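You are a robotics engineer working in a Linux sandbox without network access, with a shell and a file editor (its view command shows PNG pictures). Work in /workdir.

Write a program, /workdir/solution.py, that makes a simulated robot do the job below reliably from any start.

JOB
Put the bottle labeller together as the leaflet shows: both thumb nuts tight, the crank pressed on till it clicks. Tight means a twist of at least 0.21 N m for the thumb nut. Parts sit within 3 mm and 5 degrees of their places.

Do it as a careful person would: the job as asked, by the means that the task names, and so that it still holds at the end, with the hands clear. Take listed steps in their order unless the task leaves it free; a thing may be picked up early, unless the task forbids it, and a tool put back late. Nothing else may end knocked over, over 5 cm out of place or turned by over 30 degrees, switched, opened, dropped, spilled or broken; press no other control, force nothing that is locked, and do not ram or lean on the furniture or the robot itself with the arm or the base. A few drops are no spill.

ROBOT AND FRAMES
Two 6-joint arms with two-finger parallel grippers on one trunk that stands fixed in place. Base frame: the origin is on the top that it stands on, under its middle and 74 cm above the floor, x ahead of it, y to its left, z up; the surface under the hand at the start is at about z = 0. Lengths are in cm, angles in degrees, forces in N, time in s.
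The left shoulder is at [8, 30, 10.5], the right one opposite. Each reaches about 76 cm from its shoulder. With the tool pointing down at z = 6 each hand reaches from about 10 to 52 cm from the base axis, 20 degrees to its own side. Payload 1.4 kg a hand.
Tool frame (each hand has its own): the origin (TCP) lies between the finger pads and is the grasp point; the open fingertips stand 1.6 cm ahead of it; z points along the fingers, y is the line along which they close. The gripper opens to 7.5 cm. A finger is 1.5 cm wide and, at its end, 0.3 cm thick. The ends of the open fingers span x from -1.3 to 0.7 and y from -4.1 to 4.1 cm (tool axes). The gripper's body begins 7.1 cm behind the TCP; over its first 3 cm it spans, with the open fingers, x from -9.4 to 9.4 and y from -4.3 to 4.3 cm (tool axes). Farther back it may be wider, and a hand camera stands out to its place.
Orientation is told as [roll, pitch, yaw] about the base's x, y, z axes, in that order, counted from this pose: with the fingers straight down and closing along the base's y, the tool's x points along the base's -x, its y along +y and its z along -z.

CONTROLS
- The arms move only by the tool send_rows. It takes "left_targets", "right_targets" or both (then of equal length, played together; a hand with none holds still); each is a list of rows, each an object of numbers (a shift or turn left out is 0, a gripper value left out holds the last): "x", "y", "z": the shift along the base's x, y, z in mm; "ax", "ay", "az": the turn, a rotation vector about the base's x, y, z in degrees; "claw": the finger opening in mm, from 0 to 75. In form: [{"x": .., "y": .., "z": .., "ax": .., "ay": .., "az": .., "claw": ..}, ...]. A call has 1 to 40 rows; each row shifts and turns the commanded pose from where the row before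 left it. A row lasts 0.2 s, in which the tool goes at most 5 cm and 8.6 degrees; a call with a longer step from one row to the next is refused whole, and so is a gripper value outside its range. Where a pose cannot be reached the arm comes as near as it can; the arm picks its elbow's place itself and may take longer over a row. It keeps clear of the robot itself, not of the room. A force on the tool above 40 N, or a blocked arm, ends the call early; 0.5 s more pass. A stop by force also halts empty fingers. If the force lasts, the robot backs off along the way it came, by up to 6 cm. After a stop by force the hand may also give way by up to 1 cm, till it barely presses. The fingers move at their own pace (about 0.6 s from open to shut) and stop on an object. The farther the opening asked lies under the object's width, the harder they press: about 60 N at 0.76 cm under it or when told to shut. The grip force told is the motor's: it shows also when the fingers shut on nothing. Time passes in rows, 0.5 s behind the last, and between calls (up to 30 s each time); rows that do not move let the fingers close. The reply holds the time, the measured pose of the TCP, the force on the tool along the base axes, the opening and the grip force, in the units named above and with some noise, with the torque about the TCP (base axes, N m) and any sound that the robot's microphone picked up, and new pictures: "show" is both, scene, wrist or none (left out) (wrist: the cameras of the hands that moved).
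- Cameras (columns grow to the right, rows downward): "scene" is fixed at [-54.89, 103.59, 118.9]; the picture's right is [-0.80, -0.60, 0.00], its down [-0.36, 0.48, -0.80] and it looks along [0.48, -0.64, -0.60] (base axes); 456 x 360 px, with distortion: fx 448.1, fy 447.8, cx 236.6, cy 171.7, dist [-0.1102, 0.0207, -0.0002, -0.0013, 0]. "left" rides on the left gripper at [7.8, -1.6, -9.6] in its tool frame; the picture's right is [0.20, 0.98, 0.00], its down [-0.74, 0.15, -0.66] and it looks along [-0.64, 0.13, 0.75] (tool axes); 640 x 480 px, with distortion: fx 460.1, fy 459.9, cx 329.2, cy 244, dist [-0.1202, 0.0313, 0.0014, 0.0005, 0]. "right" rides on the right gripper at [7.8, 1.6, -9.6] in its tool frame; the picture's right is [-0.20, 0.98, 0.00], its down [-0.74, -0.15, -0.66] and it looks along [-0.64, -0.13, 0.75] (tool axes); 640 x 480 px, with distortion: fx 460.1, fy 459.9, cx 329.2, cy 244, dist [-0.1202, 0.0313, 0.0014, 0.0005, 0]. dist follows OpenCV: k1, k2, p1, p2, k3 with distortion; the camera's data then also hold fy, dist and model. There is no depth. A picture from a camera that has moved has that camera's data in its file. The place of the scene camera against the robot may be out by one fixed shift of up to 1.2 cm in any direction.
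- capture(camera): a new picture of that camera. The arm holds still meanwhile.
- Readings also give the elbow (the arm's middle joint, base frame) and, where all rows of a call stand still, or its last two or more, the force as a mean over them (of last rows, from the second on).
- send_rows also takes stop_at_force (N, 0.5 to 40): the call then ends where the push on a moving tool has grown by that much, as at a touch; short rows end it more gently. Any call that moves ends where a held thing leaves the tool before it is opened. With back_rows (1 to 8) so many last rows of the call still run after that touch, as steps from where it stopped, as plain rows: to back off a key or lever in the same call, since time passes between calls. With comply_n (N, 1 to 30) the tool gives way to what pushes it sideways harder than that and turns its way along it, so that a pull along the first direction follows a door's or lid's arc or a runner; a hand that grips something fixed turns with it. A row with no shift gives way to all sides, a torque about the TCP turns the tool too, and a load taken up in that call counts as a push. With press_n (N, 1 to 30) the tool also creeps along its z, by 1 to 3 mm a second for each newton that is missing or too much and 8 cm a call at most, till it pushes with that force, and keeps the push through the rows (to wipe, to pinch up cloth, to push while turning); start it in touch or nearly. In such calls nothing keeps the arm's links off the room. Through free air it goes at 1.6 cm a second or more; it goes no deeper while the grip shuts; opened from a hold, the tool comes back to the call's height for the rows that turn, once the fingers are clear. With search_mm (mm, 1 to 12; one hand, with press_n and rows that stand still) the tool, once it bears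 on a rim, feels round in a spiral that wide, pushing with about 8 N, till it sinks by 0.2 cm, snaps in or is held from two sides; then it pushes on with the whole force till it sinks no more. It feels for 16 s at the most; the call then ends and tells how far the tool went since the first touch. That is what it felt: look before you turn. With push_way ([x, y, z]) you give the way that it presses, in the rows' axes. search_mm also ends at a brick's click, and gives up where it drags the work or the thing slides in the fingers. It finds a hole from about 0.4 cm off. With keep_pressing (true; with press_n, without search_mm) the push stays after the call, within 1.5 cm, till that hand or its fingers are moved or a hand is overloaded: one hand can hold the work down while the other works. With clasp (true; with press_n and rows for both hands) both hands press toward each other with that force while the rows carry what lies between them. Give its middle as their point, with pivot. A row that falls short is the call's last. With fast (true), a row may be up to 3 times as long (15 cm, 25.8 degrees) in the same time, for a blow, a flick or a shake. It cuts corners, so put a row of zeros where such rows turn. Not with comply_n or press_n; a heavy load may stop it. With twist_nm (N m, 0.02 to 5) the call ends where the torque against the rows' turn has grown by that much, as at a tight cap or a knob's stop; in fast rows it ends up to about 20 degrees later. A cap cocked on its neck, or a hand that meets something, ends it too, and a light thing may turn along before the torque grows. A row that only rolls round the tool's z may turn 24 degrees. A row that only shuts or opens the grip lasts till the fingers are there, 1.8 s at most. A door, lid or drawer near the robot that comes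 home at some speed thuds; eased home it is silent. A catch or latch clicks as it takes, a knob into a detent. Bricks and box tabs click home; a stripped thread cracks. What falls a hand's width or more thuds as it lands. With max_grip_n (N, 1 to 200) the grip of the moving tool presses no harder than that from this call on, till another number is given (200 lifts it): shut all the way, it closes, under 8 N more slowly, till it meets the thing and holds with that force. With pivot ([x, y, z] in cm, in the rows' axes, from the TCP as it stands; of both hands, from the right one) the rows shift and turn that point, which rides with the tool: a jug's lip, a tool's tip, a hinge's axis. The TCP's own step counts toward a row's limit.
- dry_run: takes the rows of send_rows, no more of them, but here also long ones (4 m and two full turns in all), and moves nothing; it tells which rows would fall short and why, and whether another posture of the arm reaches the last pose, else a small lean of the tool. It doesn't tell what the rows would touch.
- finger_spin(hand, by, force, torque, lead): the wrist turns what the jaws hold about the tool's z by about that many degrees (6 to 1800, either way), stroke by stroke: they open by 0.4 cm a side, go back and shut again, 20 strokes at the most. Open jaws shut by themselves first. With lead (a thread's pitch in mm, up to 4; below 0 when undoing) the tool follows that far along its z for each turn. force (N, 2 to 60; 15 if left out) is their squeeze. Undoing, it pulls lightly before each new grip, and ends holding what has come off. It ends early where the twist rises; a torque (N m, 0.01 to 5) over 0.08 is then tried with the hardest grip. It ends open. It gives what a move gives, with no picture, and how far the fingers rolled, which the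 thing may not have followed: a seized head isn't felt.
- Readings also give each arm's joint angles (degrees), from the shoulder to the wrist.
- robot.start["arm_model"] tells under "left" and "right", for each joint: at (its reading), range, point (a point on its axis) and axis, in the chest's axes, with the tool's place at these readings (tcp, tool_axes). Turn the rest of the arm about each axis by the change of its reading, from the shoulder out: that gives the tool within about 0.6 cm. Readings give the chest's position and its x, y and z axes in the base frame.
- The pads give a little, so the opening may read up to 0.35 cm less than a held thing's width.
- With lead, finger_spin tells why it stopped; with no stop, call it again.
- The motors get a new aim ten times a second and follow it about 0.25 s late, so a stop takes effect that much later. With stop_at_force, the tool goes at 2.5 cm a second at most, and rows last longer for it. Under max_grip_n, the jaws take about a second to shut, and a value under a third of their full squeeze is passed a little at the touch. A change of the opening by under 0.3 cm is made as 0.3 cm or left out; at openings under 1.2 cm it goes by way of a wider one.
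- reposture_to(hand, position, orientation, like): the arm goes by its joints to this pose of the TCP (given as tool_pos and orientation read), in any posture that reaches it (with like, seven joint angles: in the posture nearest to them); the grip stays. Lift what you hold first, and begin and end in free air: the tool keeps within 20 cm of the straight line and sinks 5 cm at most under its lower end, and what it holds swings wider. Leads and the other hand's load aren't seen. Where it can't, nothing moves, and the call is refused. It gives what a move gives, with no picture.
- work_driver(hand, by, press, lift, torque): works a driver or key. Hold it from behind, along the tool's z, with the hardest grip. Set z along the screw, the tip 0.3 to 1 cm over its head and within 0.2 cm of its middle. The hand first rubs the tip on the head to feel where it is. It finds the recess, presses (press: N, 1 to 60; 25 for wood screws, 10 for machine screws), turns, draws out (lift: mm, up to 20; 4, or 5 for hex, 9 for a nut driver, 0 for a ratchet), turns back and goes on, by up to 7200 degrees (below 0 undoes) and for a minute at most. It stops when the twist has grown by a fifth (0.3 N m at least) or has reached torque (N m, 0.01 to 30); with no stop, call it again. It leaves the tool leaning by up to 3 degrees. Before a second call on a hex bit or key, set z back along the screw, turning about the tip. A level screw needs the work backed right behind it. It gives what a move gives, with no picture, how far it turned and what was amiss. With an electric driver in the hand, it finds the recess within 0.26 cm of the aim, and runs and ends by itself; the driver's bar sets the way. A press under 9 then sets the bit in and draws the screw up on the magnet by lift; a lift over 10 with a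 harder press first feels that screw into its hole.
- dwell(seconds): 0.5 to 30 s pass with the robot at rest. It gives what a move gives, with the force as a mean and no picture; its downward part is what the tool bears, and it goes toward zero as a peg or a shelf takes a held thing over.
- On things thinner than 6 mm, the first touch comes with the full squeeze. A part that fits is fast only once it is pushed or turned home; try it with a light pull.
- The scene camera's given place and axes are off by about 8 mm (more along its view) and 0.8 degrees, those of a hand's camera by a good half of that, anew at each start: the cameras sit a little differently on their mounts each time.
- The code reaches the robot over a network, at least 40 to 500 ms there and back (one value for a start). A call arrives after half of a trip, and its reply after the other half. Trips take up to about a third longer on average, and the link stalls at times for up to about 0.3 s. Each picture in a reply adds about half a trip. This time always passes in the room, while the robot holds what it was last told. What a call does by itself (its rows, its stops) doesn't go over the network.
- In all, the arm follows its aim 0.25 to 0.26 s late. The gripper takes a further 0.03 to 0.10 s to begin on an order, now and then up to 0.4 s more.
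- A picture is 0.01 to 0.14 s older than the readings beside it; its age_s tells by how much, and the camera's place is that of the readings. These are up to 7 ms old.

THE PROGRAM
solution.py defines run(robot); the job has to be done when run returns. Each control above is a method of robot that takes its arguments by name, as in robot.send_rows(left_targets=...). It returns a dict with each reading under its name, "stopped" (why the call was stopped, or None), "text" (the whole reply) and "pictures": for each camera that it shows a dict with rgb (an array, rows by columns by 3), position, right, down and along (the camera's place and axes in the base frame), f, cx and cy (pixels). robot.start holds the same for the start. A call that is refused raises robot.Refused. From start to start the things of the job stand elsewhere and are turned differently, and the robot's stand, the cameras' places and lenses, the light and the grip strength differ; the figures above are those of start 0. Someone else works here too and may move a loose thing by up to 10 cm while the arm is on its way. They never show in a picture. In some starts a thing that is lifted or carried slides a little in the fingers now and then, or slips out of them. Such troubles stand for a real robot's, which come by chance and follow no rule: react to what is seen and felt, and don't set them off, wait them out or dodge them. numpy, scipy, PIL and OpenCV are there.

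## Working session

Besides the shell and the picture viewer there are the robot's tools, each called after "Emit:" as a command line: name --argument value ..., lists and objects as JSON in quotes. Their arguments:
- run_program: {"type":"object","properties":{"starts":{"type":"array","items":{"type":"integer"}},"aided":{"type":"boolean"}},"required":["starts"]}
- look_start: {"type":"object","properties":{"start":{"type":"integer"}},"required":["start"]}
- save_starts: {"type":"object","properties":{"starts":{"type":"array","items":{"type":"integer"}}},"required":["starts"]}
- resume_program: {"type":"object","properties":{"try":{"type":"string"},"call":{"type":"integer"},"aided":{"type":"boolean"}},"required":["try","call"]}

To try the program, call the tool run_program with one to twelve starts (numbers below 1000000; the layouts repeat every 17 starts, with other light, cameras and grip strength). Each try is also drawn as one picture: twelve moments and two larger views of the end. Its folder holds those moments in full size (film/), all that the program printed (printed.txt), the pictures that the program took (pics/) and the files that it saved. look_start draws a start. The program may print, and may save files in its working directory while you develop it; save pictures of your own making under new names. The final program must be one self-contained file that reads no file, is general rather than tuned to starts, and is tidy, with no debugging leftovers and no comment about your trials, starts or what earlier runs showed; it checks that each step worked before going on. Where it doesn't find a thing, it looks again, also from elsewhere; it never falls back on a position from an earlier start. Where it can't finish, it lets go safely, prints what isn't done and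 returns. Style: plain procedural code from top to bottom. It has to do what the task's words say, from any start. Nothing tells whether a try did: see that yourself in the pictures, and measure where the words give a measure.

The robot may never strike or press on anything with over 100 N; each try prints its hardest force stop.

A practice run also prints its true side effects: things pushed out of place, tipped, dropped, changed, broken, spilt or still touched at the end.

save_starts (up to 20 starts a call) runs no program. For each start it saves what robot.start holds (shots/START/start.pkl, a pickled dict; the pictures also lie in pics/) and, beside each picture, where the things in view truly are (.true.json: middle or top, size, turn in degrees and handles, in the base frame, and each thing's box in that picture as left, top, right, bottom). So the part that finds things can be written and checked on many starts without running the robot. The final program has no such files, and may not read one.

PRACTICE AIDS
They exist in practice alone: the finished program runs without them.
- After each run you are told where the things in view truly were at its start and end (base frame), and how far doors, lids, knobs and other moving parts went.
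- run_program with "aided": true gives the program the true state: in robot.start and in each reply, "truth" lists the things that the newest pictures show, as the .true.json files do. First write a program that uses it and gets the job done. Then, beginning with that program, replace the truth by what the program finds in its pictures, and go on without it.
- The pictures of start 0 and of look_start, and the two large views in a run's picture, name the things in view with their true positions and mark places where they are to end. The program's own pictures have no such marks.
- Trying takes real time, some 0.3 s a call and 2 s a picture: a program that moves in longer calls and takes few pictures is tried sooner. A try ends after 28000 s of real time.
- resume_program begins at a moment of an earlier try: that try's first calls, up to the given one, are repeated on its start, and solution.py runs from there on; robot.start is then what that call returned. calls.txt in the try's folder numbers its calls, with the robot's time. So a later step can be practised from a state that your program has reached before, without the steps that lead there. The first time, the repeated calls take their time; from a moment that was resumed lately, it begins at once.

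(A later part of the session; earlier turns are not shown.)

```bash
cd /workdir && cat src/40_moves.py src/50_seeing.py
```

```text
# ---------------------------------------------------------------- moving

class Trouble(Exception):
    """A step did not go as planned; the scene has to be looked at again."""


def call(control, **arguments):
    try:
        STATE['reply'] = getattr(STATE['robot'], control)(**arguments)
    except STATE['robot'].Refused as refusal:
        raise Trouble('a move was refused: %s' % refusal)
    heard = str(STATE['reply'].get('heard'))
    snap, pop = max(heard.rfind('snap'), heard.rfind('click')), heard.rfind('pop')
    if snap != pop:
        STATE['clicked'] = snap > pop
    return STATE['reply']


def send(hand, path, claw=None, **options):
    """Plays a path of joint aims as rows. Returns whether it ran to its end."""
    path = np.vstack([ARM[hand]['aim'], path])
    T = forward(hand, path)[0]
    steps = np.c_[10 * np.diff(T[:, :3, 3], axis=0),
                  np.degrees(turn_of(T[1:, :3, :3] @ np.swapaxes(T[:-1, :3, :3], 1, 2)))]
    rows = [dict(zip(('x', 'y', 'z', 'ax', 'ay', 'az'), step.tolist())) for step in steps]
    if claw is not None:
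        rows[0]['claw'] = float(np.clip(10 * claw, 0, 75))
    for first in range(0, len(rows), 40):
        reply = call('send_rows', **{hand + '_targets': rows[first:first + 40]}, **options)
        if reply['stopped'] or any('out of reach' in key for key in reply):
            ARM[hand]['aim'] = joints(hand)
            return False
    ARM[hand]['aim'] = path[-1]
    return True


def set_claw(hand, width, **options):
    send(hand, [ARM[hand]['aim']] * 2, claw=width, **options)


def paced(hand, knots):
    """A path through these postures, in rows that start and end gently."""
    dense = np.vstack([np.linspace(a, b, 12)[1:] for a, b in zip(knots[:-1], knots[1:])])
    dense = np.vstack([knots[0], dense])
    T = forward(hand, dense)[0]
    swing = norm(turn_of(T[1:, :3, :3] @ np.swapaxes(T[:-1, :3, :3], 1, 2)), axis=1)
    effort = np.maximum(norm(np.diff(T[:, :3, 3], axis=0), axis=1) / 2.0, swing / 0.085)
    effort = np.r_[0, np.cumsum(np.maximum(effort, np.abs(np.diff(dense, axis=0)).max(1) / 0.085) + 1e-6)]
    s = np.linspace(0, 1, int(1.1 * effort[-1]) + 3)[1:]
    s = (s * s * (3 - 2 * s) + s) / 2 * effort[-1]
    return np.stack([np.interp(s, effort, column) for column in dense.T], 1)


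def load_points(hand):
    load = ARM[hand]['load']
    if load:
        rim = corners(shape_of(load['name']))
        return apply(load['pose'], np.vstack([rim, rim[::3] * (0.5, 0.5, 1), rim[:2] * (0, 0, 1)]))


def route(hand, goal, width):
    """A path to the goal posture that keeps clear of everything known, or None."""
    start, load = ARM[hand]['aim'], load_points(hand)
    lift, pull = np.radians([0, -1, 0, 0, 0, 0]), np.radians([0, -1, 1.3, -0.3, 0, 0])
    ends = clearance(hand, np.array([start, goal]), width, load=load)
    routes = [[start, start + a * lift, goal + b * lift, goal]
              for a, b in sorted(((a, b) for a in (0, 6, 13, 24) for b in (0, 6, 13, 24)), key=sum)]
    random = np.random.default_rng(0)
    for _ in range(120):
        near = [end + random.choice([0, 8, 16]) * lift + random.choice([0, 0, 15, 30]) * pull for end in (start, goal)]
        via = np.mean(near, 0) + np.radians(random.normal([0, -10, 0, 0, 0, 0], [10, 15, 15, 15, 15, 15]))
        knots = np.clip([near[0], via, near[1]], np.radians(JOINT_LOW + 2), np.radians(JOINT_HIGH - 2))
        routes.append([start, *knots, goal])
    best, best_room = None, -np.inf
    for knots in routes:
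        path = paced(hand, knots)
        T = forward(hand, np.vstack([start, path]))[0][:, :3, 3]
        needed = np.minimum(1.8, np.minimum(ends[0] + 0.15 * norm(T[1:] - T[0], axis=1),
                                            ends[1] + 0.15 * norm(T[1:] - T[-1], axis=1)) - 0.2)
        gaps = clearance(hand, path, width, load=load)
        room = (gaps - needed).min()
        if room >= 0:
            return path
        if room > best_room and gaps.min() > min(0.6, ends.min() - 0.2):
            best, best_room = path, room
    return best


def travel(hand, goal, width=None):
    """Goes to a posture. The fingers close to the width before it, or open to it afterwards."""
    if width and width < opening(hand) - 0.3:
        set_claw(hand, width)
    lag = miss(hand, aimed(hand), np.zeros(3))
    if norm(lag[:3]) > 1.5 or norm(lag[3:]) > 0.08:
        note('resync', hand, off=lag)
        ARM[hand]['aim'] = joints(hand)
    path = route(hand, goal, opening(hand))
    if path is None:
        raise Trouble('no free way for the %s hand' % hand)
    if not send(hand, path):
        raise Trouble('the %s hand was stopped on its way' % hand)
    if width and width > opening(hand) + 0.3:
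        set_claw(hand, width)


def aimed(hand):
    return true_pose(hand, ARM[hand]['aim'])


def slide(hand, T, pace=1.0, **options):
    """Moves the aim in a straight line to the true pose T."""
    here = aimed(hand)
    way = change(here, T, here[:3, 3])
    count = int(max(norm(way[:3]) / pace, norm(way[3:]) / 0.05)) + 1
    q, margin = solve(hand, np.array([nudged(here, way * (i + 1) / count, here[:3, 3]) for i in range(count)]))
    if margin.min() < -1.5:
        raise Trouble('the %s hand cannot reach that far' % hand)
    if not send(hand, q, **options):
        raise Trouble('the %s hand was stopped' % hand)


def miss(hand, T, point):
    """The shift and turn that would take the tool to T, as they show at a point that rides with the tool."""
    here = true_pose(hand)
    return change(here, T, apply(here, point))


def correct(hand, x, point, pace=0.5):
    slide(hand, nudged(aimed(hand), x, apply(aimed(hand), point)), pace)


def push(hand, depth):
    correct(hand, np.r_[0, 0, -depth, 0, 0, 0], np.zeros(3), 0.3)


def home_in(hand, T, way, heights, point=np.zeros(3)):
    """Goes to each of the heights over T, along the way, making up for what the soft joints fall short."""
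    for height in heights:
        x = miss(hand, shift(*height * way) @ T, point)
        along = x[:3] @ way * way
        correct(hand, np.r_[along + 0.8 * (x[:3] - along), 0.6 * x[3:]], point)


def rise(hand, way=UP, least=2.0):
    """Backs off along the way till the hand and its load are clear of things, as far as the arm reaches."""
    here, heights = aimed(hand), np.arange(0.5, 14, 0.5)
    q, margin = solve(hand, frame(t=heights[:, None] * way) @ here)
    count = np.argmin(np.r_[margin > 0, False])
    if count:
        gaps = clearance(hand, q[:count], opening(hand), load=load_points(hand))
        last = np.argmax(np.minimum(gaps, 1.5) - 9 * (heights[:count] < least) + 0.001 * np.minimum(heights[:count], least))
        slide(hand, shift(*heights[last] * way) @ here, 0.6)


def park(hand):
    if np.abs(ARM[hand]['aim'] - PARKED[hand]).max() > 0.05:
        travel(hand, PARKED[hand])


def make_room(hand):
    park('left' if hand == 'right' else 'right')


# ---------------------------------------------------------------- seeing

WIDTH, HEIGHT = 700, 530
FINGER_EDGES = [[(0.68, 0.29, 1.56), (0.68, 0.78, -1.1), (0.68, 2.42, -5.05)],
                [(0.55, 0, 1.6), (-0.25, 0, 1.58), (-0.5, 0, 1.42), (-1.45, 0, 0.48), (-3.0, 0.06, -1.28),
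                 (-4.65, 0.2, -3.08)]]
FINGER_PIECES = [
    [(x, y, 1.6) for x in (0.68, -0.3) for y in (0, 0.29)] + [(x, y, -1.1) for x in (0.68, -2.9) for y in (0, 0.78)],
    [(x, y, -1.1) for x in (0.68, -2.9) for y in (0, 0.78)] + [(x, 2.65, -5.5) for x in (0.68, -6.8)]
    + [(x, y, -7.2) for x in (0.68, -8.2) for y in (0.3, 2.65)]]
BODY_PIECE = [(x, y, z) for x in (-9.4, 1.0) for y in (-6, 6) for z in (-6.3, -10)]
HULLS = [np.unique(ConvexHull(p).equations.round(5), axis=0) for p in FINGER_PIECES + [BODY_PIECE]]


def make_view(hand, picture):
    """An undistorted picture as brightness and two tints, with the state of the hand that took it."""
    f, cx, cy = picture['f'], picture['cx'], picture['cy']
    lens = np.array([[f, 0, cx], [0, picture['fy'], cy], [0, 0, 1]])
    ideal = np.array([[f, 0, cx + 30], [0, f, cy + 25], [0, 0, 1]])
    mx, my = cv2.initUndistortRectifyMap(lens, np.array(picture['dist']), None, ideal, (WIDTH, HEIGHT), cv2.CV_32FC1)
    rgb = cv2.remap(picture['rgb'], mx, my, cv2.INTER_CUBIC, borderMode=cv2.BORDER_REPLICATE)
    r, g, b = cv2.split(np.log(cv2.GaussianBlur(rgb.astype(np.float32), (0, 0), 0.8) + 20))
    rows, columns = picture['rgb'].shape[:2]
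    view = dict(hand=hand, f=f, c=ideal[:2, 2], width=opening(hand), load=ARM[hand]['load'],
                q=inverse(hand, camera_pose(picture) @ inv(ARM[hand]['told']))[0],
                image=np.dstack([(r + g + b) / 3, 1.5 * (r - g), 1.5 * ((r + g) / 2 - b)]), rgb=rgb,
                inside=(mx > 3) & (my > 3) & (mx < columns - 4) & (my < rows - 4))
    place_view(view)
    return view


def place_view(view):
    view['tool'] = true_pose(view['hand'], view['q'])
    view['T'] = view['tool'] @ ARM[view['hand']]['mount']


def look(hand):
    return make_view(hand, STATE['robot'].capture(camera=hand)['pictures'][hand])


def project(view, P):
    c = (P - view['T'][:3, 3]) @ view['T'][:3, :3]
    return view['f'] * c[..., :2] / np.maximum(c[..., 2:], 0.5) + view['c']


def pixel(image, u):
    """The image's values at the pixels u, and zero outside it."""
    column, row = np.rint(u[..., 0]).astype(int), np.rint(u[..., 1]).astype(int)
    inside = (column >= 0) & (column < WIDTH) & (row >= 0) & (row < HEIGHT)
    return image[row * inside, column * inside] * inside


def segment(a, b, step):
    a, b = np.array(a, float), np.array(b, float)
    count = max(2, int(norm(b - a) / step))
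    return np.c_[a + (np.arange(count)[:, None] + 0.5) / count * (b - a), np.tile(unit(b - a), (count, 1))]


def circle(x, y, r, z, step):
    a = np.linspace(0, 2 * np.pi, max(12, int(2 * np.pi * r / step)), endpoint=False)
    return np.c_[x + r * np.cos(a), y + r * np.sin(a), z + 0 * a, -np.sin(a), np.cos(a), 0 * a]


def edges(shape, eye):
    """Points and tangents along a shape's sharp edges, and along its round sides as seen from the eye."""
    step = shape.get('step', 0.2)
    if 'edges' not in shape:
        found = [circle(x, y, r, z, step) for x, y, r, *ends in shape.get('cyl', []) + shape.get('ring', [])
                 for z in ends]
        for x0, x1, y0, y1, *ends in shape.get('box', []) + shape.get('slot', []):
            rim = [(x0, y0), (x1, y0), (x1, y1), (x0, y1)]
            found += [segment(rim[i - 1] + (z,), rim[i] + (z,), step) for i in range(4) for z in ends]
            found += [segment(p + (ends[0],), p + (ends[1],), step) for p in rim if len(ends) == 2]
        shape['edges'] = np.vstack(found)
    found = [shape['edges']]
    for x, y, r, z0, z1 in shape.get('cyl', []):
        away = np.hypot(eye[0] - x, eye[1] - y)
        for side in (-1, 1) if away > r else ():
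            a = np.arctan2(eye[1] - y, eye[0] - x) + side * np.arccos(r / away)
            foot = (x + r * np.cos(a), y + r * np.sin(a))
            found.append(segment(foot + (z0,), foot + (z1,), step))
    return np.vstack(found)


def behind_shape(shape, Q, eye, shrink):
    """Which of the points Q the shape hides from the eye, all in the shape's frame."""
    D, hidden = eye - Q + 1e-9, np.zeros(len(Q), bool)
    for x, y, r, z0, z1 in shape.get('cyl', []):
        p, a = Q[:, :2] - (x, y), (D[:, :2] ** 2).sum(1)
        b = (p * D[:, :2]).sum(1) / a
        half = np.sqrt(np.maximum(b * b - ((p * p).sum(1) - (r - shrink) ** 2) / a, 0))
        low, high = (z0 + shrink - Q[:, 2]) / D[:, 2], (z1 - shrink - Q[:, 2]) / D[:, 2]
        enter = np.maximum(np.maximum(-b - half, np.minimum(low, high)), 0)
        hidden |= enter < np.minimum(np.minimum(-b + half, np.maximum(low, high)), 1)
    for box in shape.get('box', []):
        low, high = (np.add(box[0::2], shrink) - Q) / D, (np.subtract(box[1::2], shrink) - Q) / D
        hidden |= np.maximum(np.minimum(low, high).max(1), 0) < np.minimum(np.maximum(low, high).min(1), 1)
    return hidden


def behind_hand(hand, width, Q):
    """Which of the points Q, in the tool's frame, the hand hides from its own camera."""
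    eye, hidden = ARM[hand]['mount'][:3, 3], np.zeros(len(Q), bool)
    for hull, side, out in [(h, s, width / 2) for h in HULLS[:2] for s in (-1, 1)] + [(HULLS[2], 1, 0)]:
        p, e = Q * (1, side, 1) - (0, out, 0), eye * (1, side, 1) - (0, out, 0)
        rate = (e - p) @ hull[:, :3].T + 1e-9
        s = (0.08 - p @ hull[:, :3].T - hull[:, 3]) / rate
        hidden |= np.maximum(np.where(rate < 0, s, 0).max(1), 0) < np.minimum(np.where(rate > 0, s, 1).min(1), 1)
    return hidden


def behind_things(view, P, name):
    """Which of the points P are hidden by things other than the named one."""
    eye, hidden = view['T'][:3, 3], np.zeros(len(P), bool)
    others = dict(THINGS)
    if view['load']:
        others[view['load']['name']] = view['tool'] @ view['load']['pose']
    u = project(view, P)
    for other, T in others.items():
        if other != name and len(P):
            box = project(view, apply(T, corners(shape_of(other))))
            near = ((u > box.min(0) - 15) & (u < box.max(0) + 15)).all(1) & ~hidden
            if near.any():
                hidden[near] = behind_shape(shape_of(other), apply(inv(T), P[near]), apply(inv(T), eye), 0.12)
    return hidden


def own_edges(view, name, T):
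    """Points and tangents of the edges that the thing itself does not hide."""
    eye = apply(inv(T), view['T'][:3, 3])
    E = edges(shape_of(name), eye)
    E = E[~behind_shape(shape_of(name), E[:, :3], eye, 0.012)]
    return apply(T, E[:, :3]), E[:, 3:] @ T[:3, :3].T


def normals(view, P, tangents):
    u = project(view, P)
    return u, unit((project(view, P + 0.01 * tangents) - u)[..., ::-1] * (-1, 1))


def outline(view, name, T):
    """The edge points of a thing that should show in a view, their pixels and their normals there."""
    P, tangents = own_edges(view, name, T)
    u, n = normals(view, P, tangents)
    shows = pixel(view['inside'], u) & ((P - view['T'][:3, 3]) @ view['T'][:3, 2] > 2)
    shows[shows] = ~behind_hand(view['hand'], view['width'], apply(inv(view['tool']), P[shows]))
    shows[shows] = ~behind_things(view, P[shows], name)
    return P[shows], u[shows], n[shows]


def match(view, u, n, reach, faint=0.04):
    """Offsets along the normals to the nearest clear edge in the picture, and how clear each is."""
    s = np.arange(-int(reach) - 2, int(reach) + 3, dtype=np.float32)
    profile = 0
    for aside in (-1.2, 0, 1.2):
        at = (u[:, None] + s[:, None] * n[:, None] + aside * (n[:, ::-1] * (1, -1))[:, None]).astype(np.float32)
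        profile = profile + cv2.remap(view['image'], at[..., 0], at[..., 1], cv2.INTER_LINEAR,
                                      borderMode=cv2.BORDER_REPLICATE) / 3
    slope = norm(profile[:, 2:] - profile[:, :-2], axis=2) / 2
    a, b, c, s = slope[:, :-2], slope[:, 1:-1], slope[:, 2:], s[2:-2]
    merit = ((b >= a) & (b > c)) * b / (b + faint) * np.exp(-0.5 * (s / (0.7 * reach)) ** 2)
    best = np.arange(len(u)), merit.argmax(1)
    a, b, c = a[best], b[best], c[best]
    offset = s[best[1]] + np.clip(0.5 * (a - c) / (a - 2 * b + c - 1e-9), -0.5, 0.5)
    return offset, (merit[best] > 0) * b * b / (b * b + 0.02 ** 2)


def slopes(view, P, n, pivot):
    """How far each edge moves along its normal in the picture, per shift and turn about the pivot."""
    c = (P - view['T'][:3, 3]) @ view['T'][:3, :3]
    g = view['f'] / c[:, 2:] * np.c_[n, -(n * c[:, :2]).sum(1) / c[:, 2]] @ view['T'][:3, :3].T
    return np.c_[g, np.cross(P - pivot, g)]


def change(A, B, pivot):
    """The shift and turn about the pivot that take frame A to frame B."""
    M = B @ inv(A)
    return np.concatenate([apply(M, pivot) - pivot, turn_of(M[:3, :3])])


def fit(name, T, views, reaches, spread, slack=1.5, axes=np.eye(3)):
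    """Refines a thing's pose on its edges in the views.

    The spread is how far the pose may be off, as six deviations along the axes. Each view may also
    be off by some pixels of slack. Returns the pose, the share of edges found, their number and the
    information that they give.
    """
    middle, first, size = middle_of(shape_of(name)), T, 6 + 2 * len(views)
    stiff = np.diag(np.r_[spread, np.repeat(slack * np.ones(len(views)), 2)] ** -2.0)
    stiff[:6, :6] = np.kron(np.eye(2), axes) @ stiff[:6, :6] @ np.kron(np.eye(2), axes.T)
    offsets = np.zeros((len(views), 2))
    for reach in reaches:
        pivot, rows, misses, weights = apply(T, middle), [], [], []
        for i, view in enumerate(views):
            P, u, n = outline(view, name, T)
            if len(P) > 3:
                miss, weight = match(view, u + offsets[i], n, reach)
                row = np.zeros((len(P), size))
                row[:, :6], row[:, 6 + 2 * i:8 + 2 * i] = slopes(view, P, n, pivot), n
                rows.append(row), misses.append(miss), weights.append(weight)
        if not rows:
            return T, 0.0, 0, np.zeros((6, 6))
        J, miss, weight = np.vstack(rows), np.concatenate(misses), np.concatenate(weights)
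        drift, x = np.r_[change(first, T, pivot), offsets.ravel()], np.zeros(size)
        for _ in range(5):
            w = weight / (1 + ((miss - J @ x) / (0.35 * reach)) ** 2) ** 2 / max(1.5, 0.5 * reach) ** 2
            information = J.T @ (J * w[:, None])
            x = np.linalg.solve(information + stiff, J.T @ (w * miss) - stiff @ drift)
        T, offsets = nudged(T, x[:6], pivot), offsets + x[6:].reshape(-1, 2)
    share = np.mean(weight * np.exp(-0.5 * (miss - J @ x) ** 2))
    return T, share, len(miss), information[:6, :6]


def fit_mount(view):
    """Finds where the camera truly sits on its hand, from the edges of the fingers."""
    hand = view['hand']
    lines = [(np.array(line) + (0, view['width'] / 2, 0)) * (1, side, 1) for line in FINGER_EDGES for side in (-1, 1)]
    E = np.vstack([segment(a, b, 0.1) for line in lines for a, b in zip(line[:-1], line[1:])])
    told = mount = ARM[hand]['told']
    stiff = np.diag(np.repeat([0.5, 0.005], 3) ** -2.0)
    for reach in (40, 30, 20, 12, 8, 5, 3, 2, 2):
        camera, eye = dict(view, T=mount), mount[:3, 3]
        u, n = normals(camera, E[:, :3], E[:, 3:])
        shows = (u[:, 0] > 40) & (u[:, 0] < WIDTH - 40) & (u[:, 1] < HEIGHT - 40)
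        miss, weight = match(camera, u[shows], n[shows], reach, faint=0.25)
        J, x = -slopes(camera, E[shows, :3], n[shows], eye), np.zeros(6)
        for _ in range(8):
            w = weight / (1 + ((miss - J @ x) / (0.3 * reach)) ** 2) ** 2 / (0.8 * reach) ** 2
            x = np.linalg.solve(J.T @ (J * w[:, None]) + stiff, J.T @ (w * miss) - stiff @ change(told, mount, eye))
        mount = nudged(mount, x, eye)
    return mount, np.mean(np.abs(miss - J @ x) < 1)
```

```bash
cd /workdir && cat src/60_finding.py src/70_looking.py
```

```text
# ---------------------------------------------------------------- finding things

def open_view(view):
    """The part of the picture that the hand leaves free."""
    if 'open' not in view:
        mask, camera = view['inside'].astype(np.uint8), dict(view, T=ARM[view['hand']]['mount'])
        for piece in [(np.array(p) + (0, view['width'] / 2, 0)) * (1, s, 1) for p in FINGER_PIECES for s in (-1, 1)]:
            cv2.fillConvexPoly(mask, cv2.convexHull(project(camera, piece).astype(np.int32)), 0)
        mask[HEIGHT - 70:] = 0
        view['open'] = cv2.erode(mask, np.ones((9, 9), np.uint8))
    return view['open']


def edge_maps(view, tolerance):
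    """For each of eight directions, how clear an edge of that direction lies within the tolerance."""
    key = ('edges', tolerance)
    if key not in view:
        image = cv2.GaussianBlur(view['image'], (0, 0), 1.0)
        gx, gy = (cv2.Sobel(image, cv2.CV_32F, *order) / 8 for order in ((1, 0), (0, 1)))
        a, b = (gx * gx - gy * gy).sum(2), 2 * (gx * gy).sum(2)
        power = np.hypot(a, b) + 1e-9
        clear = power / (power + 0.015 ** 2) * open_view(view)
        disc = cv2.getStructuringElement(cv2.MORPH_ELLIPSE, (2 * tolerance + 1,) * 2)
        maps = []
        for angle in np.arange(8) * np.pi / 4:
            along = np.maximum((a * np.cos(angle) + b * np.sin(angle)) / power, 0) ** 2
            maps.append(cv2.dilate(cv2.blur((255 * clear * along).astype(np.uint8), (3, 3)), disc))
        view[key] = np.array(maps)
    return view[key]


def rate_places(name, R, places, views, tolerance):
    """How well the views show a thing's edges, if it is turned by R and has its middle at each of the places."""
    total, count, middle = np.zeros(len(places)), np.zeros(len(places)), places.mean(0)
    for view in views:
        P, tangents = own_edges(view, name, frame(R, middle - R @ middle_of(shape_of(name))))
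        few = np.linspace(0, len(P) - 1, min(len(P), 9 * tolerance + 10)).astype(int)
        n = normals(view, P[few], tangents[few])[1]
        direction = np.rint(np.arctan2(n[:, 1], n[:, 0]) * 8 / np.pi).astype(int) % 8
        u = project(view, P[few] + (places - middle)[:, None])
        at = np.clip(u[..., 1], 0, HEIGHT - 1).astype(int) * WIDTH + np.clip(u[..., 0], 0, WIDTH - 1).astype(int)
        found = edge_maps(view, tolerance).take(at + direction * WIDTH * HEIGHT) * colour_map(view, name).take(at)
        total += found.mean(1) / 255
        count += open_view(view).take(at).mean(1)
    return total / (count + 0.3)


def balance_white(views):
    """Takes the brightest quarter of one camera's pictures for white."""
    samples = [view['image'][open_view(view) > 0][::20] for view in views]
    bright = np.vstack([s[s[:, 0] > np.percentile(s[:, 0], 75)] for s in samples])
    ARM[views[0]['hand']]['white'] = np.median(bright, 0)


def colour_map(view, name, within=7):
    """Marks the pixels that lie near a patch of the thing's colour."""
    colour = shape_of(name).get('colour')
    if (colour, within) not in view:
        near = np.ones((HEIGHT, WIDTH), np.uint8)
        if colour:
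            image = view['image'] - ARM[view['hand']]['white']
            tint, (tolerance, darkest, lightest) = np.array(colour[:2]), colour[2:]
            share = np.clip(image[..., 1:] @ tint / (tint @ tint), 0.55, 1.25)
            near = (norm(image[..., 1:] - share[..., None] * tint, axis=2) < tolerance) & \
                   (image[..., 0] > darkest) & (image[..., 0] < lightest)
            near = cv2.erode(near.astype(np.uint8), np.ones((3, 3), np.uint8))
        view[colour, within] = cv2.dilate(near, np.ones((2 * within + 1,) * 2, np.uint8))
    return view[colour, within]


def grid(x0, x1, y0, y1, step=0.5):
    return np.mgrid[x0:x1 + 0.01:step, y0:y1 + 0.01:step].reshape(2, -1).T


def best_poses(name, options, tolerance, count):
    """The best rated poses, apart from one another, among options of a turn, places for the middle and views."""
    rated = []
    for R, places, views in options:
        rates = rate_places(name, R, places, views, tolerance)
        for _ in range(2):
            i = rates.argmax()
            rated.append((rates[i], R, places[i]))
            rates[norm(places - places[i], axis=1) < 2] = 0
    chosen = []
    for _, R, place in sorted(rated, key=lambda entry: -entry[0]):
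        if len(chosen) < count and sum(norm(place - other) < 2 for _, other in chosen) < 3:
            chosen.append((R, place))
    return [frame(R, place - R @ middle_of(shape_of(name))) for R, place in chosen]


def ground(xy):
    """The height of the table, a board or the deck's plate at these places."""
    height = np.zeros(xy.shape[:-1])
    for name in LANDMARKS:
        if name in THINGS:
            plate, T = SHAPES[name]['box'][0], THINGS[name]
            on = (np.abs((xy - T[:2, 3]) @ T[:2, :2]) < (plate[1], plate[3])).all(-1)
            height[on] = plate[5]
    return height


def upright(up):
    """The least turn that makes this direction point upward."""
    up = unit(np.array(up, float))
    axis = np.cross(up, UP)
    return turn(np.arccos(np.clip(up[2], -1, 1)) * (unit(axis) if norm(axis) > 1e-6 else np.array([1.0, 0, 0])))


def resting_options(name, ups, xy, views):
    """Each way in which a part may lie, with the places of its middle when it rests at each of xy."""
    shape, options = shape_of(name), []
    rim, blocks = corners(shape) - middle_of(shape), np.unique(xy // 10, axis=0, return_inverse=True)[1].ravel()
    blocks = [(blocks == i, views_of(np.r_[xy[blocks == i].mean(0), 2], views, 5, 3)) for i in set(blocks)]
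    for up in ups:
        sweep = np.ptp(rim, axis=0).max() / 2 * (np.hypot(up[0], up[1]) if is_round(shape) else 1)
        for yaw in np.linspace(0, 2 * np.pi, max(1, int(9 * sweep)), endpoint=False):
            R = about(2, yaw) @ upright(up)
            points = rim @ R.T
            points = points[np.argsort(points[:, 2])[:len(points) // 2]]
            places = np.c_[xy, (ground(xy[:, None] + 0.9 * points[:, :2]) - points[:, 2]).max(1)]
            options += [(R, places[among], near) for among, near in blocks]
    return options


def is_round(shape):
    return 'box' not in shape


def agreement(name, T, views):
    """The share of a part's outline, over all views, that lies beside its colour."""
    hits = [pixel(colour_map(view, name), outline(view, name, T)[1]) for view in views]
    return np.concatenate(hits).mean() if sum(map(len, hits)) else 0.0


def views_of(point, views, count=5, size=1):
    """Those of the views that show the surroundings of a point best."""
    around = point + size * np.vstack([np.eye(3), -np.eye(3)])
    merits = [pixel(open_view(view), project(view, around)).mean() / norm(point - view['T'][:3, 3])
              * ((point - view['T'][:3, 3]) @ view['T'][:3, 2] > 5) for view in views]
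    return [views[i] for i in np.argsort(merits)[::-1][:count] if merits[i] > 0.008]


def refine(name, T, views, spread=(1, 1, 0.5, 0.3, 0.3, 0.3), slack=2.5):
    """Fits a part to the views that show it. Returns its pose and how well it fits."""
    views = views_of(apply(T, middle_of(shape_of(name))), views)
    T, share, count, _ = fit(name, T, views, (12, 8, 5, 3, 2, 2), spread, slack)
    return T, share * agreement(name, T, views) * count / (count + 15) if count else 0.0


def likely_places(name, views, xy):
    """Those of the places that are free and that have edges and the part's colour near them in most views."""
    places = np.c_[xy, ground(xy) + 1.2]
    likely, shown = np.zeros(len(xy)), np.zeros(len(xy))
    for view in views:
        if 'busy' not in view:
            view['busy'] = cv2.dilate((edge_maps(view, 5).max(0) > 130).astype(np.uint8), np.ones((45, 45), np.uint8))
        u = project(view, places)
        free = pixel(open_view(view), u) * ((places - view['T'][:3, 3]) @ view['T'][:3, 2] > 5)
        likely += free * pixel(colour_map(view, name, 30) & view['busy'], u)
        shown += free
    return xy[(likely > 0.55 * shown) & (gap_to_things(places, skip=[name, 'holders', *LANDMARKS]) > 0.3)]


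def search(name, views, xy):
    """The pose of a part over the places xy that fits the views best, and how well it fits."""
    xy, ups, best = likely_places(name, views, xy), shape_of(name)['ups'], (None, 0.0)
    for stage in range(3):
        if stage == 0:
            starts = [THINGS['right board'] @ HELD_ON_BOARD[name]] if name in HELD_ON_BOARD else []
            starts += [shift(z=z) @ seat(name) for z in (0, 0.7)] if name in STATE['last seen'] else []
        else:
            starts = best_poses(name, resting_options(name, ups[:2] if stage == 1 else ups[2:], xy, views), 5, 6)
        for T, score in [refine(name, T, views) for T in starts]:
            if score > best[1] and gap_to_things(apply(T, middle_of(shape_of(name))), [name, 'holders', 'deck']) > 0.1:
                best = T, score
        if best[1] > 0.52:
            break
    return best


# ---------------------------------------------------------------- calibration

LANDMARKS = {'deck': (26, 44, -30, -4), 'right board': (24, 44, -56, -36), 'left board': (22, 44, 2, 26)}


def sight(name, view, starts, reaches):
    """Fits a landmark in one view. A good fit is kept as a sighting, for the calibration."""
    fits = [fit(name, T, [view], reaches, [2, 2, 2, 0.06, 0.06, 0.06], slack=0.01) for T in starts]
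    T, share, count, information = max(fits, key=lambda found: found[1] * found[2] / (found[2] + 40))
    if share < 0.5 or count < 70:
        return None
    pivot = apply(T, middle_of(shape_of(name)))
    spread = inv(information + 1e-3 * np.eye(6))
    eye = view['T'][:3, 3]
    lever = np.eye(6)
    lever[:3, 3:] = np.cross(np.eye(3), pivot - eye).T
    spread = 4 * spread + lever @ np.diag(np.repeat([0.06, 0.003], 3) ** 2) @ lever.T
    STATE['sightings'] = [s for s in STATE['sightings'] if s['view'] is not view or s['name'] != name]
    STATE['sightings'].append(dict(name=name, view=view, seen=inv(view['T']) @ T, weight=np.linalg.cholesky(inv(spread)).T))
    return T


def calibrate(views):
    """Finds the offsets of the arms, and the places of the landmarks on the table, that fit all sightings."""
    names = sorted({s['name'] for s in STATE['sightings']})
    spread = np.tile(np.repeat([0.03, 0.03, 0.5, 0.02, 0.08, 0.005], 3), 2)

    def misfit(x):
        ARM['left']['fix'], ARM['right']['fix'] = x[:18], x[18:36]
        for name, (px, py, yaw) in zip(names, x[36:].reshape(-1, 3)):
            THINGS[name] = frame(about(2, yaw), (px, py, 0))
        misses = [x[:36] / spread]
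        for hand in ARM:
            own = [s for s in STATE['sightings'] if s['view']['hand'] == hand]
            q = np.array([s['view']['q'] for s in own] + [PARKED[hand]])
            tools = true_pose(hand, q)
            misses.append((tools - forward(hand, q)[0])[:, :3, 3].mean(0) / 0.3)
            for s, camera in zip(own, tools @ ARM[hand]['mount']):
                miss = s['weight'] @ change(THINGS[s['name']], camera @ s['seen'], centre(s['name']))
                misses.append(miss / (1 + miss @ miss / 25) ** 0.35)
        return np.concatenate(misses)

    places = [(*THINGS[name][:2, 3], yaw_of(THINGS[name])) for name in names]
    first = np.r_[ARM['left']['fix'], ARM['right']['fix'], np.ravel(places)]
    misfit(least_squares(misfit, first, x_scale=np.r_[spread, [1, 1, 0.03] * len(names)], max_nfev=8).x)
    for view in views:
        place_view(view)


def find_landmark(name, views):
    """Looks for a landmark in the views of one hand, till three of them agree on it."""
    x0, x1, y0, y1 = LANDMARKS[name]
    expected = centre(name) if name in THINGS else np.array([(x0 + x1) / 2, (y0 + y1) / 2, 0])
    points = np.c_[grid(-12, 12, -12, 12, 3), np.zeros(81)] + expected * (1, 1, 0)
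    found = []
    for view in sorted(views, key=lambda v: -pixel(open_view(v), project(v, points)).mean())[:6]:
        height = middle_of(shape_of(name))[2]
        places = np.array([(x, y, height + z) for x, y in grid(x0, x1, y0, y1, 0.8) for z in (-1.2, 0, 1.2)])
        options = [(about(2, yaw), places, [view]) for yaw in np.radians(np.arange(-28, 29, 4))]
        T = sight(name, view, best_poses(name, options, 7, 5), (20, 14, 9, 6, 4, 3, 2))
        if T is not None:
            found.append(T)
            if sum(norm(T[:3, 3] - other[:3, 3]) < 4 for other in found) >= 3:
                break
    if found:
        typical = min(found, key=lambda T: sum(norm(T[:3, 3] - other[:3, 3]) for other in found))
        THINGS.setdefault(name, typical)
    return bool(found)


# ---------------------------------------------------------------- looking around

SIDES = {'left': (13, 54, -9, 33), 'right': (13, 54, -64, -9)}
RANDOM = np.random.default_rng(0)


def viewpoints(hand, points, distances, tries=4000):
    """Free postures in which the hand's camera looks down at one of the points."""
    R = about(2, RANDOM.uniform(-np.pi, np.pi, tries)) @ about(0, RANDOM.uniform(-0.9, 0.9, tries)) \
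        @ about(1, RANDOM.uniform(-0.6, 1.0, tries)) @ DOWN
    seen = apply(ARM[hand]['mount'], unit(np.array([0, -0.2, 1])) * RANDOM.uniform(*distances, (tries, 1)))
    T = frame(R, RANDOM.choice(points, tries) - (R @ seen[..., None])[..., 0])
    q, margin = solve(hand, T)
    across = T[:, 1, 3] > 10 if hand == 'right' else T[:, 1, 3] < -18
    q = q[(margin > 4) & ((T @ ARM[hand]['mount'])[:, 2, 2] < -0.55) & ~across][:500]
    return q[clearance(hand, q, 7.5) > 1.8] if len(q) else q


def inspect(hand, points, count, distances, name=None):
    """Takes pictures of the points, or of the named thing that they belong to, from several sides."""
    make_room(hand)
    q = viewpoints(hand, points, distances)[:120 if name else None]
    if not len(q):
        raise Trouble('the %s hand finds no place to look from' % hand)
    cameras = [dict(ARM[hand]['view'], T=T) for T in true_pose(hand, q) @ ARM[hand]['mount']]
    rays = np.array([camera['T'][:3, 3] - points for camera in cameras])
    worth = np.array([pixel(open_view(ARM[hand]['view']), project(camera, points)) for camera in cameras])
    worth = worth * np.minimum(distances[0] / norm(rays, axis=2), 1) * (unit(rays)[..., 2] > 0.45)
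    if name:
        worth *= [~behind_things(camera, points, name) for camera in cameras]
    rays, chosen, here = unit(rays), [], ARM[hand]['aim']
    for _ in range(count):
        i = np.argmax(worth.mean(1) * (1 - 0.08 * np.abs(q - here).max(1)))
        worth *= np.where(worth[i] > 0, np.clip(0.7 * norm(rays - rays[i], axis=2), 0.05, 0.6), 1)
        chosen.append(q[i])
    views = []
    while chosen:
        travel(hand, chosen.pop(np.abs(np.array(chosen) - ARM[hand]['aim']).max(1).argmin()), 7.5)
        views.append(look(hand))
    return views


def scan(hand, xy, count):
    return inspect(hand, np.c_[xy, np.full(len(xy), 2.0)], count, (26, 35))


def set_up_camera(hand, views):
    ARM[hand]['mount'] = max((fit_mount(view) for view in views), key=lambda found: found[1])[0]
    for view in views + [ARM[hand]['view']]:
        view.pop('open', None)
        place_view(view)
    balance_white(views)


def find_leaflet(views):
    lean, places = about(1, -np.radians(54.5)), grid(54, 67, -24, 8, 0.8)
    near = views_of(np.array([54, -8, 5.0]), views, 6, 14)
    options = [(about(2, yaw) @ lean, np.c_[places, np.full(len(places), 13.1)], near)
               for yaw in np.radians(np.arange(-16, 17, 2))]
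    starts = best_poses('leaflet', options, 7, 4)
    for _ in range(2):
        fits = [fit('leaflet', T, views, (14, 9, 6, 4, 3), [1, 1, 0.1, 0.005, 0.02, 0.05], 3) for T in starts]
        T, share, count, _ = max(fits, key=lambda found: found[1])
        starts = [T @ shift(y=y) for y in np.arange(-6, 7, 1.2)]
    if share > 0.55 and count > 200:
        THINGS['leaflet'] = shift(-0.6) @ T


def side_of(name):
    """The hand on whose side a part is, or belongs as long as it has not been found."""
    if name in THINGS:
        return 'left' if centre(name)[1] > -4 else 'right'
    return 'left' if 'reel' in name or 'nut' in name else 'right'


def survey():
    """Calibrates both arms and finds the deck, the boards, the leaflet and the parts."""
    views = {}
    for hand in ARM:
        travel(hand, PARKED[hand], 7.5)
        ARM[hand]['view'] = look(hand)
    for hand, count in (('right', 14), ('left', 11)):
        x0, x1, y0, y1 = SIDES[hand]
        views[hand] = scan(hand, grid(x0, x1, y0 - 8 * (hand == 'left'), y1 + 8 * (hand == 'right'), 2), count)
        set_up_camera(hand, views[hand])
    for name, hand in (('deck', 'right'), ('right board', 'right'), ('left board', 'left'), ('deck', 'left')):
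        if not find_landmark(name, views[hand]):
            views[hand] += scan(hand, grid(*LANDMARKS[name], 2), 6)
            if not find_landmark(name, views[hand][-6:]):
                raise Trouble('the %s was not found' % name)
        calibrate(views['left'] + views['right'])
    for reaches in ((14, 9, 6, 4, 3, 2), (5, 3, 2, 2)):
        for view in views['left'] + views['right']:
            for name in LANDMARKS:
                sight(name, view, [THINGS[name]], reaches)
        calibrate(views['left'] + views['right'])
    THINGS['holders'] = THINGS['right board']
    find_leaflet(views['left'] + views['right'])
    STATE['unseen height'] = 0
    for name in sorted(SEATS, key=lambda part: ('guide' in part, 'crank' in part)):
        hand = side_of(name)
        T, score = search(name, views[hand], grid(*SIDES[hand]))
        if score > FOUND:
            THINGS[name] = T
        note('found', name, score=score, at=centre(name) if name in THINGS else None)
    STATE['wall'] = min([-58.5] + [apply(T, corners(shape_of(name)))[:, 1].min() for name, T in THINGS.items()
                                   if centre(name)[0] > 30]) - 1.5


def levelled(name, T):
    """The pose set exactly flat, if the part nearly is so and the ground under it is level."""
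    shape = shape_of(name)
    under = ground(apply(T, corners(shape))[:, :2])
    up = min((np.array(way) for way in ((0, 0, 1), (0, 0, -1))), key=lambda way: norm(T[:3, :3] @ way - UP))
    if np.ptp(under) > 0 or norm(T[:3, :3] @ up - UP) > 0.12 * 3 / np.ptp(corners(shape), axis=0).max() + 0.05:
        return T
    return nudged(T, np.r_[0, 0, 0, turn_of(upright(T[:3, :3] @ up))], apply(T, middle_of(shape)))


def turned_to_bore(name, T, views):
    """The spool's pose, turned about its axis so that its square bore fits the views."""
    turns, clear = frame(about(2, np.radians(np.arange(-45, 45, 3)))), np.zeros(30)
    for view in views if name == 'winding spool' else ():
        own = fit(name, T, [view], (4, 2), [0.1] * 3 + [0.002] * 3, 0.01)[0]
        for i, pose in enumerate(own @ turns):
            P, u, n = outline(view, name, pose)
            inner = norm(apply(inv(pose), P)[:, :2], axis=1) < 1
            if inner.any():
                off, weight = match(view, u[inner], n[inner], 4)
                clear[i] += weight @ np.exp(-0.5 * (off / 1.2) ** 2)
    note('bore', name, clear=clear) if clear.any() else None
    return T @ turns[(clear + np.roll(clear, 1) + np.roll(clear, -1)).argmax()] if clear.any() else T


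def move_landmark(name, T):
    """Puts a landmark at T, together with what it carries."""
    plate, before = SHAPES[name]['box'][0], THINGS[name]
    for other in THINGS:
        x, y, _ = apply(inv(before), centre(other))
        if other == name or other not in LANDMARKS and abs(x) < plate[1] and abs(y) < plate[3]:
            THINGS[other] = T @ inv(before) @ THINGS[other]


def follow(name, views):
    """Updates the place of a landmark. Returns False if the views show that it is no longer there."""
    T, share, count, _ = fit(name, THINGS[name], views, (14, 9, 6, 4, 3, 2), [0.3, 0.3, 0.1, 1e-4, 1e-4, 0.015])
    note('follow', name, share=share, count=count, moved=change(THINGS[name], T, centre(name))) if count > 150 else None
    if count > 150 and share > 0.4 and (name == 'deck' or norm(T[:3, 3] - THINGS[name][:3, 3]) > 0.5):
        move_landmark(name, T)
    return count < 150 or share > 0.4


def find_again(name):
    """Looks for a landmark that has been moved."""
    x, y, z = centre(name)
    views = scan('left' if y > 0 else 'right', grid(x - 16, x + 16, y - 18, y + 18, 3), 7)
    xy, views = grid(x - 12, x + 12, y - 12, y + 12, 0.7), views_of(centre(name), views, 5, 10)
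    options = [(about(2, yaw) @ THINGS[name][:3, :3], np.c_[xy, np.full(len(xy), z)], views)
               for yaw in np.radians(np.arange(-45, 46, 3))]
    fits = [fit(name, T, views, (14, 9, 6, 4, 3, 2), [1, 1, 0.05, 1e-4, 1e-4, 0.05])
            for T in [THINGS[name]] + best_poses(name, options, 7, 5)]
    T, share, _, _ = max(fits, key=lambda found: found[1])
    note('again', name, share=share, moved=change(THINGS[name], T, centre(name)))
    if share < 0.35:
        raise Trouble('the %s was not found again' % name)
    move_landmark(name, T)


def look_for(name, hand):
    """Searches round where a part was last seen, and then all over the table."""
    areas = [(side, grid(*SIDES[side]), 10) for side in sorted(SIDES, key=lambda side: side != hand)]
    if name in STATE['last seen']:
        x, y, _ = STATE['last seen'][name]
        areas.insert(0, (hand, grid(max(x - 13, 8), min(x + 13, 58), max(y - 13, -68), min(y + 13, 38)), 7))
    for side, xy, count in areas:
        T, score = search(name, scan(side, xy[::13], count), xy)
        note('search', name, score=score, at=None if T is None else T[:3, 3])
        if score > FOUND:
            THINGS[name] = T
            return
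    raise Trouble('the %s was not found' % name)


def deck_in(view):
    """The deck's pose as it shows in one view, which tells little about depth; the share and number of edges found."""
    return fit('deck', THINGS['deck'], [view], (14, 9, 6, 4, 3, 2), [0.3, 0.3, 0.04, 0.004, 0.004, 0.004], 0.01,
               view['T'][:3, :3])[:3]


def aligned(view):
    """The view with its camera put right by the deck, if enough of that shows."""
    T, share, count = deck_in(view)
    mend = THINGS['deck'] @ inv(T) if share > 0.35 and count > 80 else np.eye(4)
    return dict(view, T=mend @ view['T'], tool=mend @ view['tool'])


def refine_on_pin(name, views):
    """Fits a part as one that can only slide along its pin and turn about it."""
    R, middle = (inv(seat(name)) @ THINGS[name])[:3, :3], middle_of(shape_of(name)) * UP
    R, views = upright(R[:, 2] * np.sign(R[2, 2])) @ R, [aligned(view) for view in views]
    starts = [seat(name) @ frame(R, middle - R @ middle + height * UP)
              for height in (0, 0.4, 0.8, max(1.2, off_seat(name, THINGS[name])[1]))]
    return max((refine(name, T, views, (0.03, 0.03, 0.1, 0.005, 0.005, 0.1), 1.5) for T in starts),
               key=lambda found: found[1])


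def locate(name, hand):
    """Looks closely at a part, and searches for it if it is not where it was."""
    for _ in range(3):
        if name not in THINGS:
            look_for(name, hand)
            hand = side_of(name)
        views = inspect(hand, apply(THINGS[name], corners(shape_of(name))), 3, (16, 24), name)
        moved = [landmark for landmark in LANDMARKS if not follow(landmark, views)]
        for landmark in moved:
            find_again(landmark)
        T, score = refine(name, THINGS[name], views)
        T = levelled(name, T)
        if off_seat(name, THINGS[name])[0] < 1.5:
            pinned, pinned_score = refine_on_pin(name, views)
            note('pinned', name, free=score, score=pinned_score, off=np.array(off_seat(name, T)))
            if pinned_score > 0.75 * score:
                T, score = pinned, pinned_score
        note('locate', name, score=score, moved=change(THINGS[name], T, centre(name)), view=views[0], items=[(name, T)])
        if score > FOUND:
            THINGS[name] = turned_to_bore(name, T, views)
            return
        if not moved:
            STATE['last seen'][name] = centre(name)
            del THINGS[name]
    raise Trouble('the %s could not be seen clearly' % name)
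```

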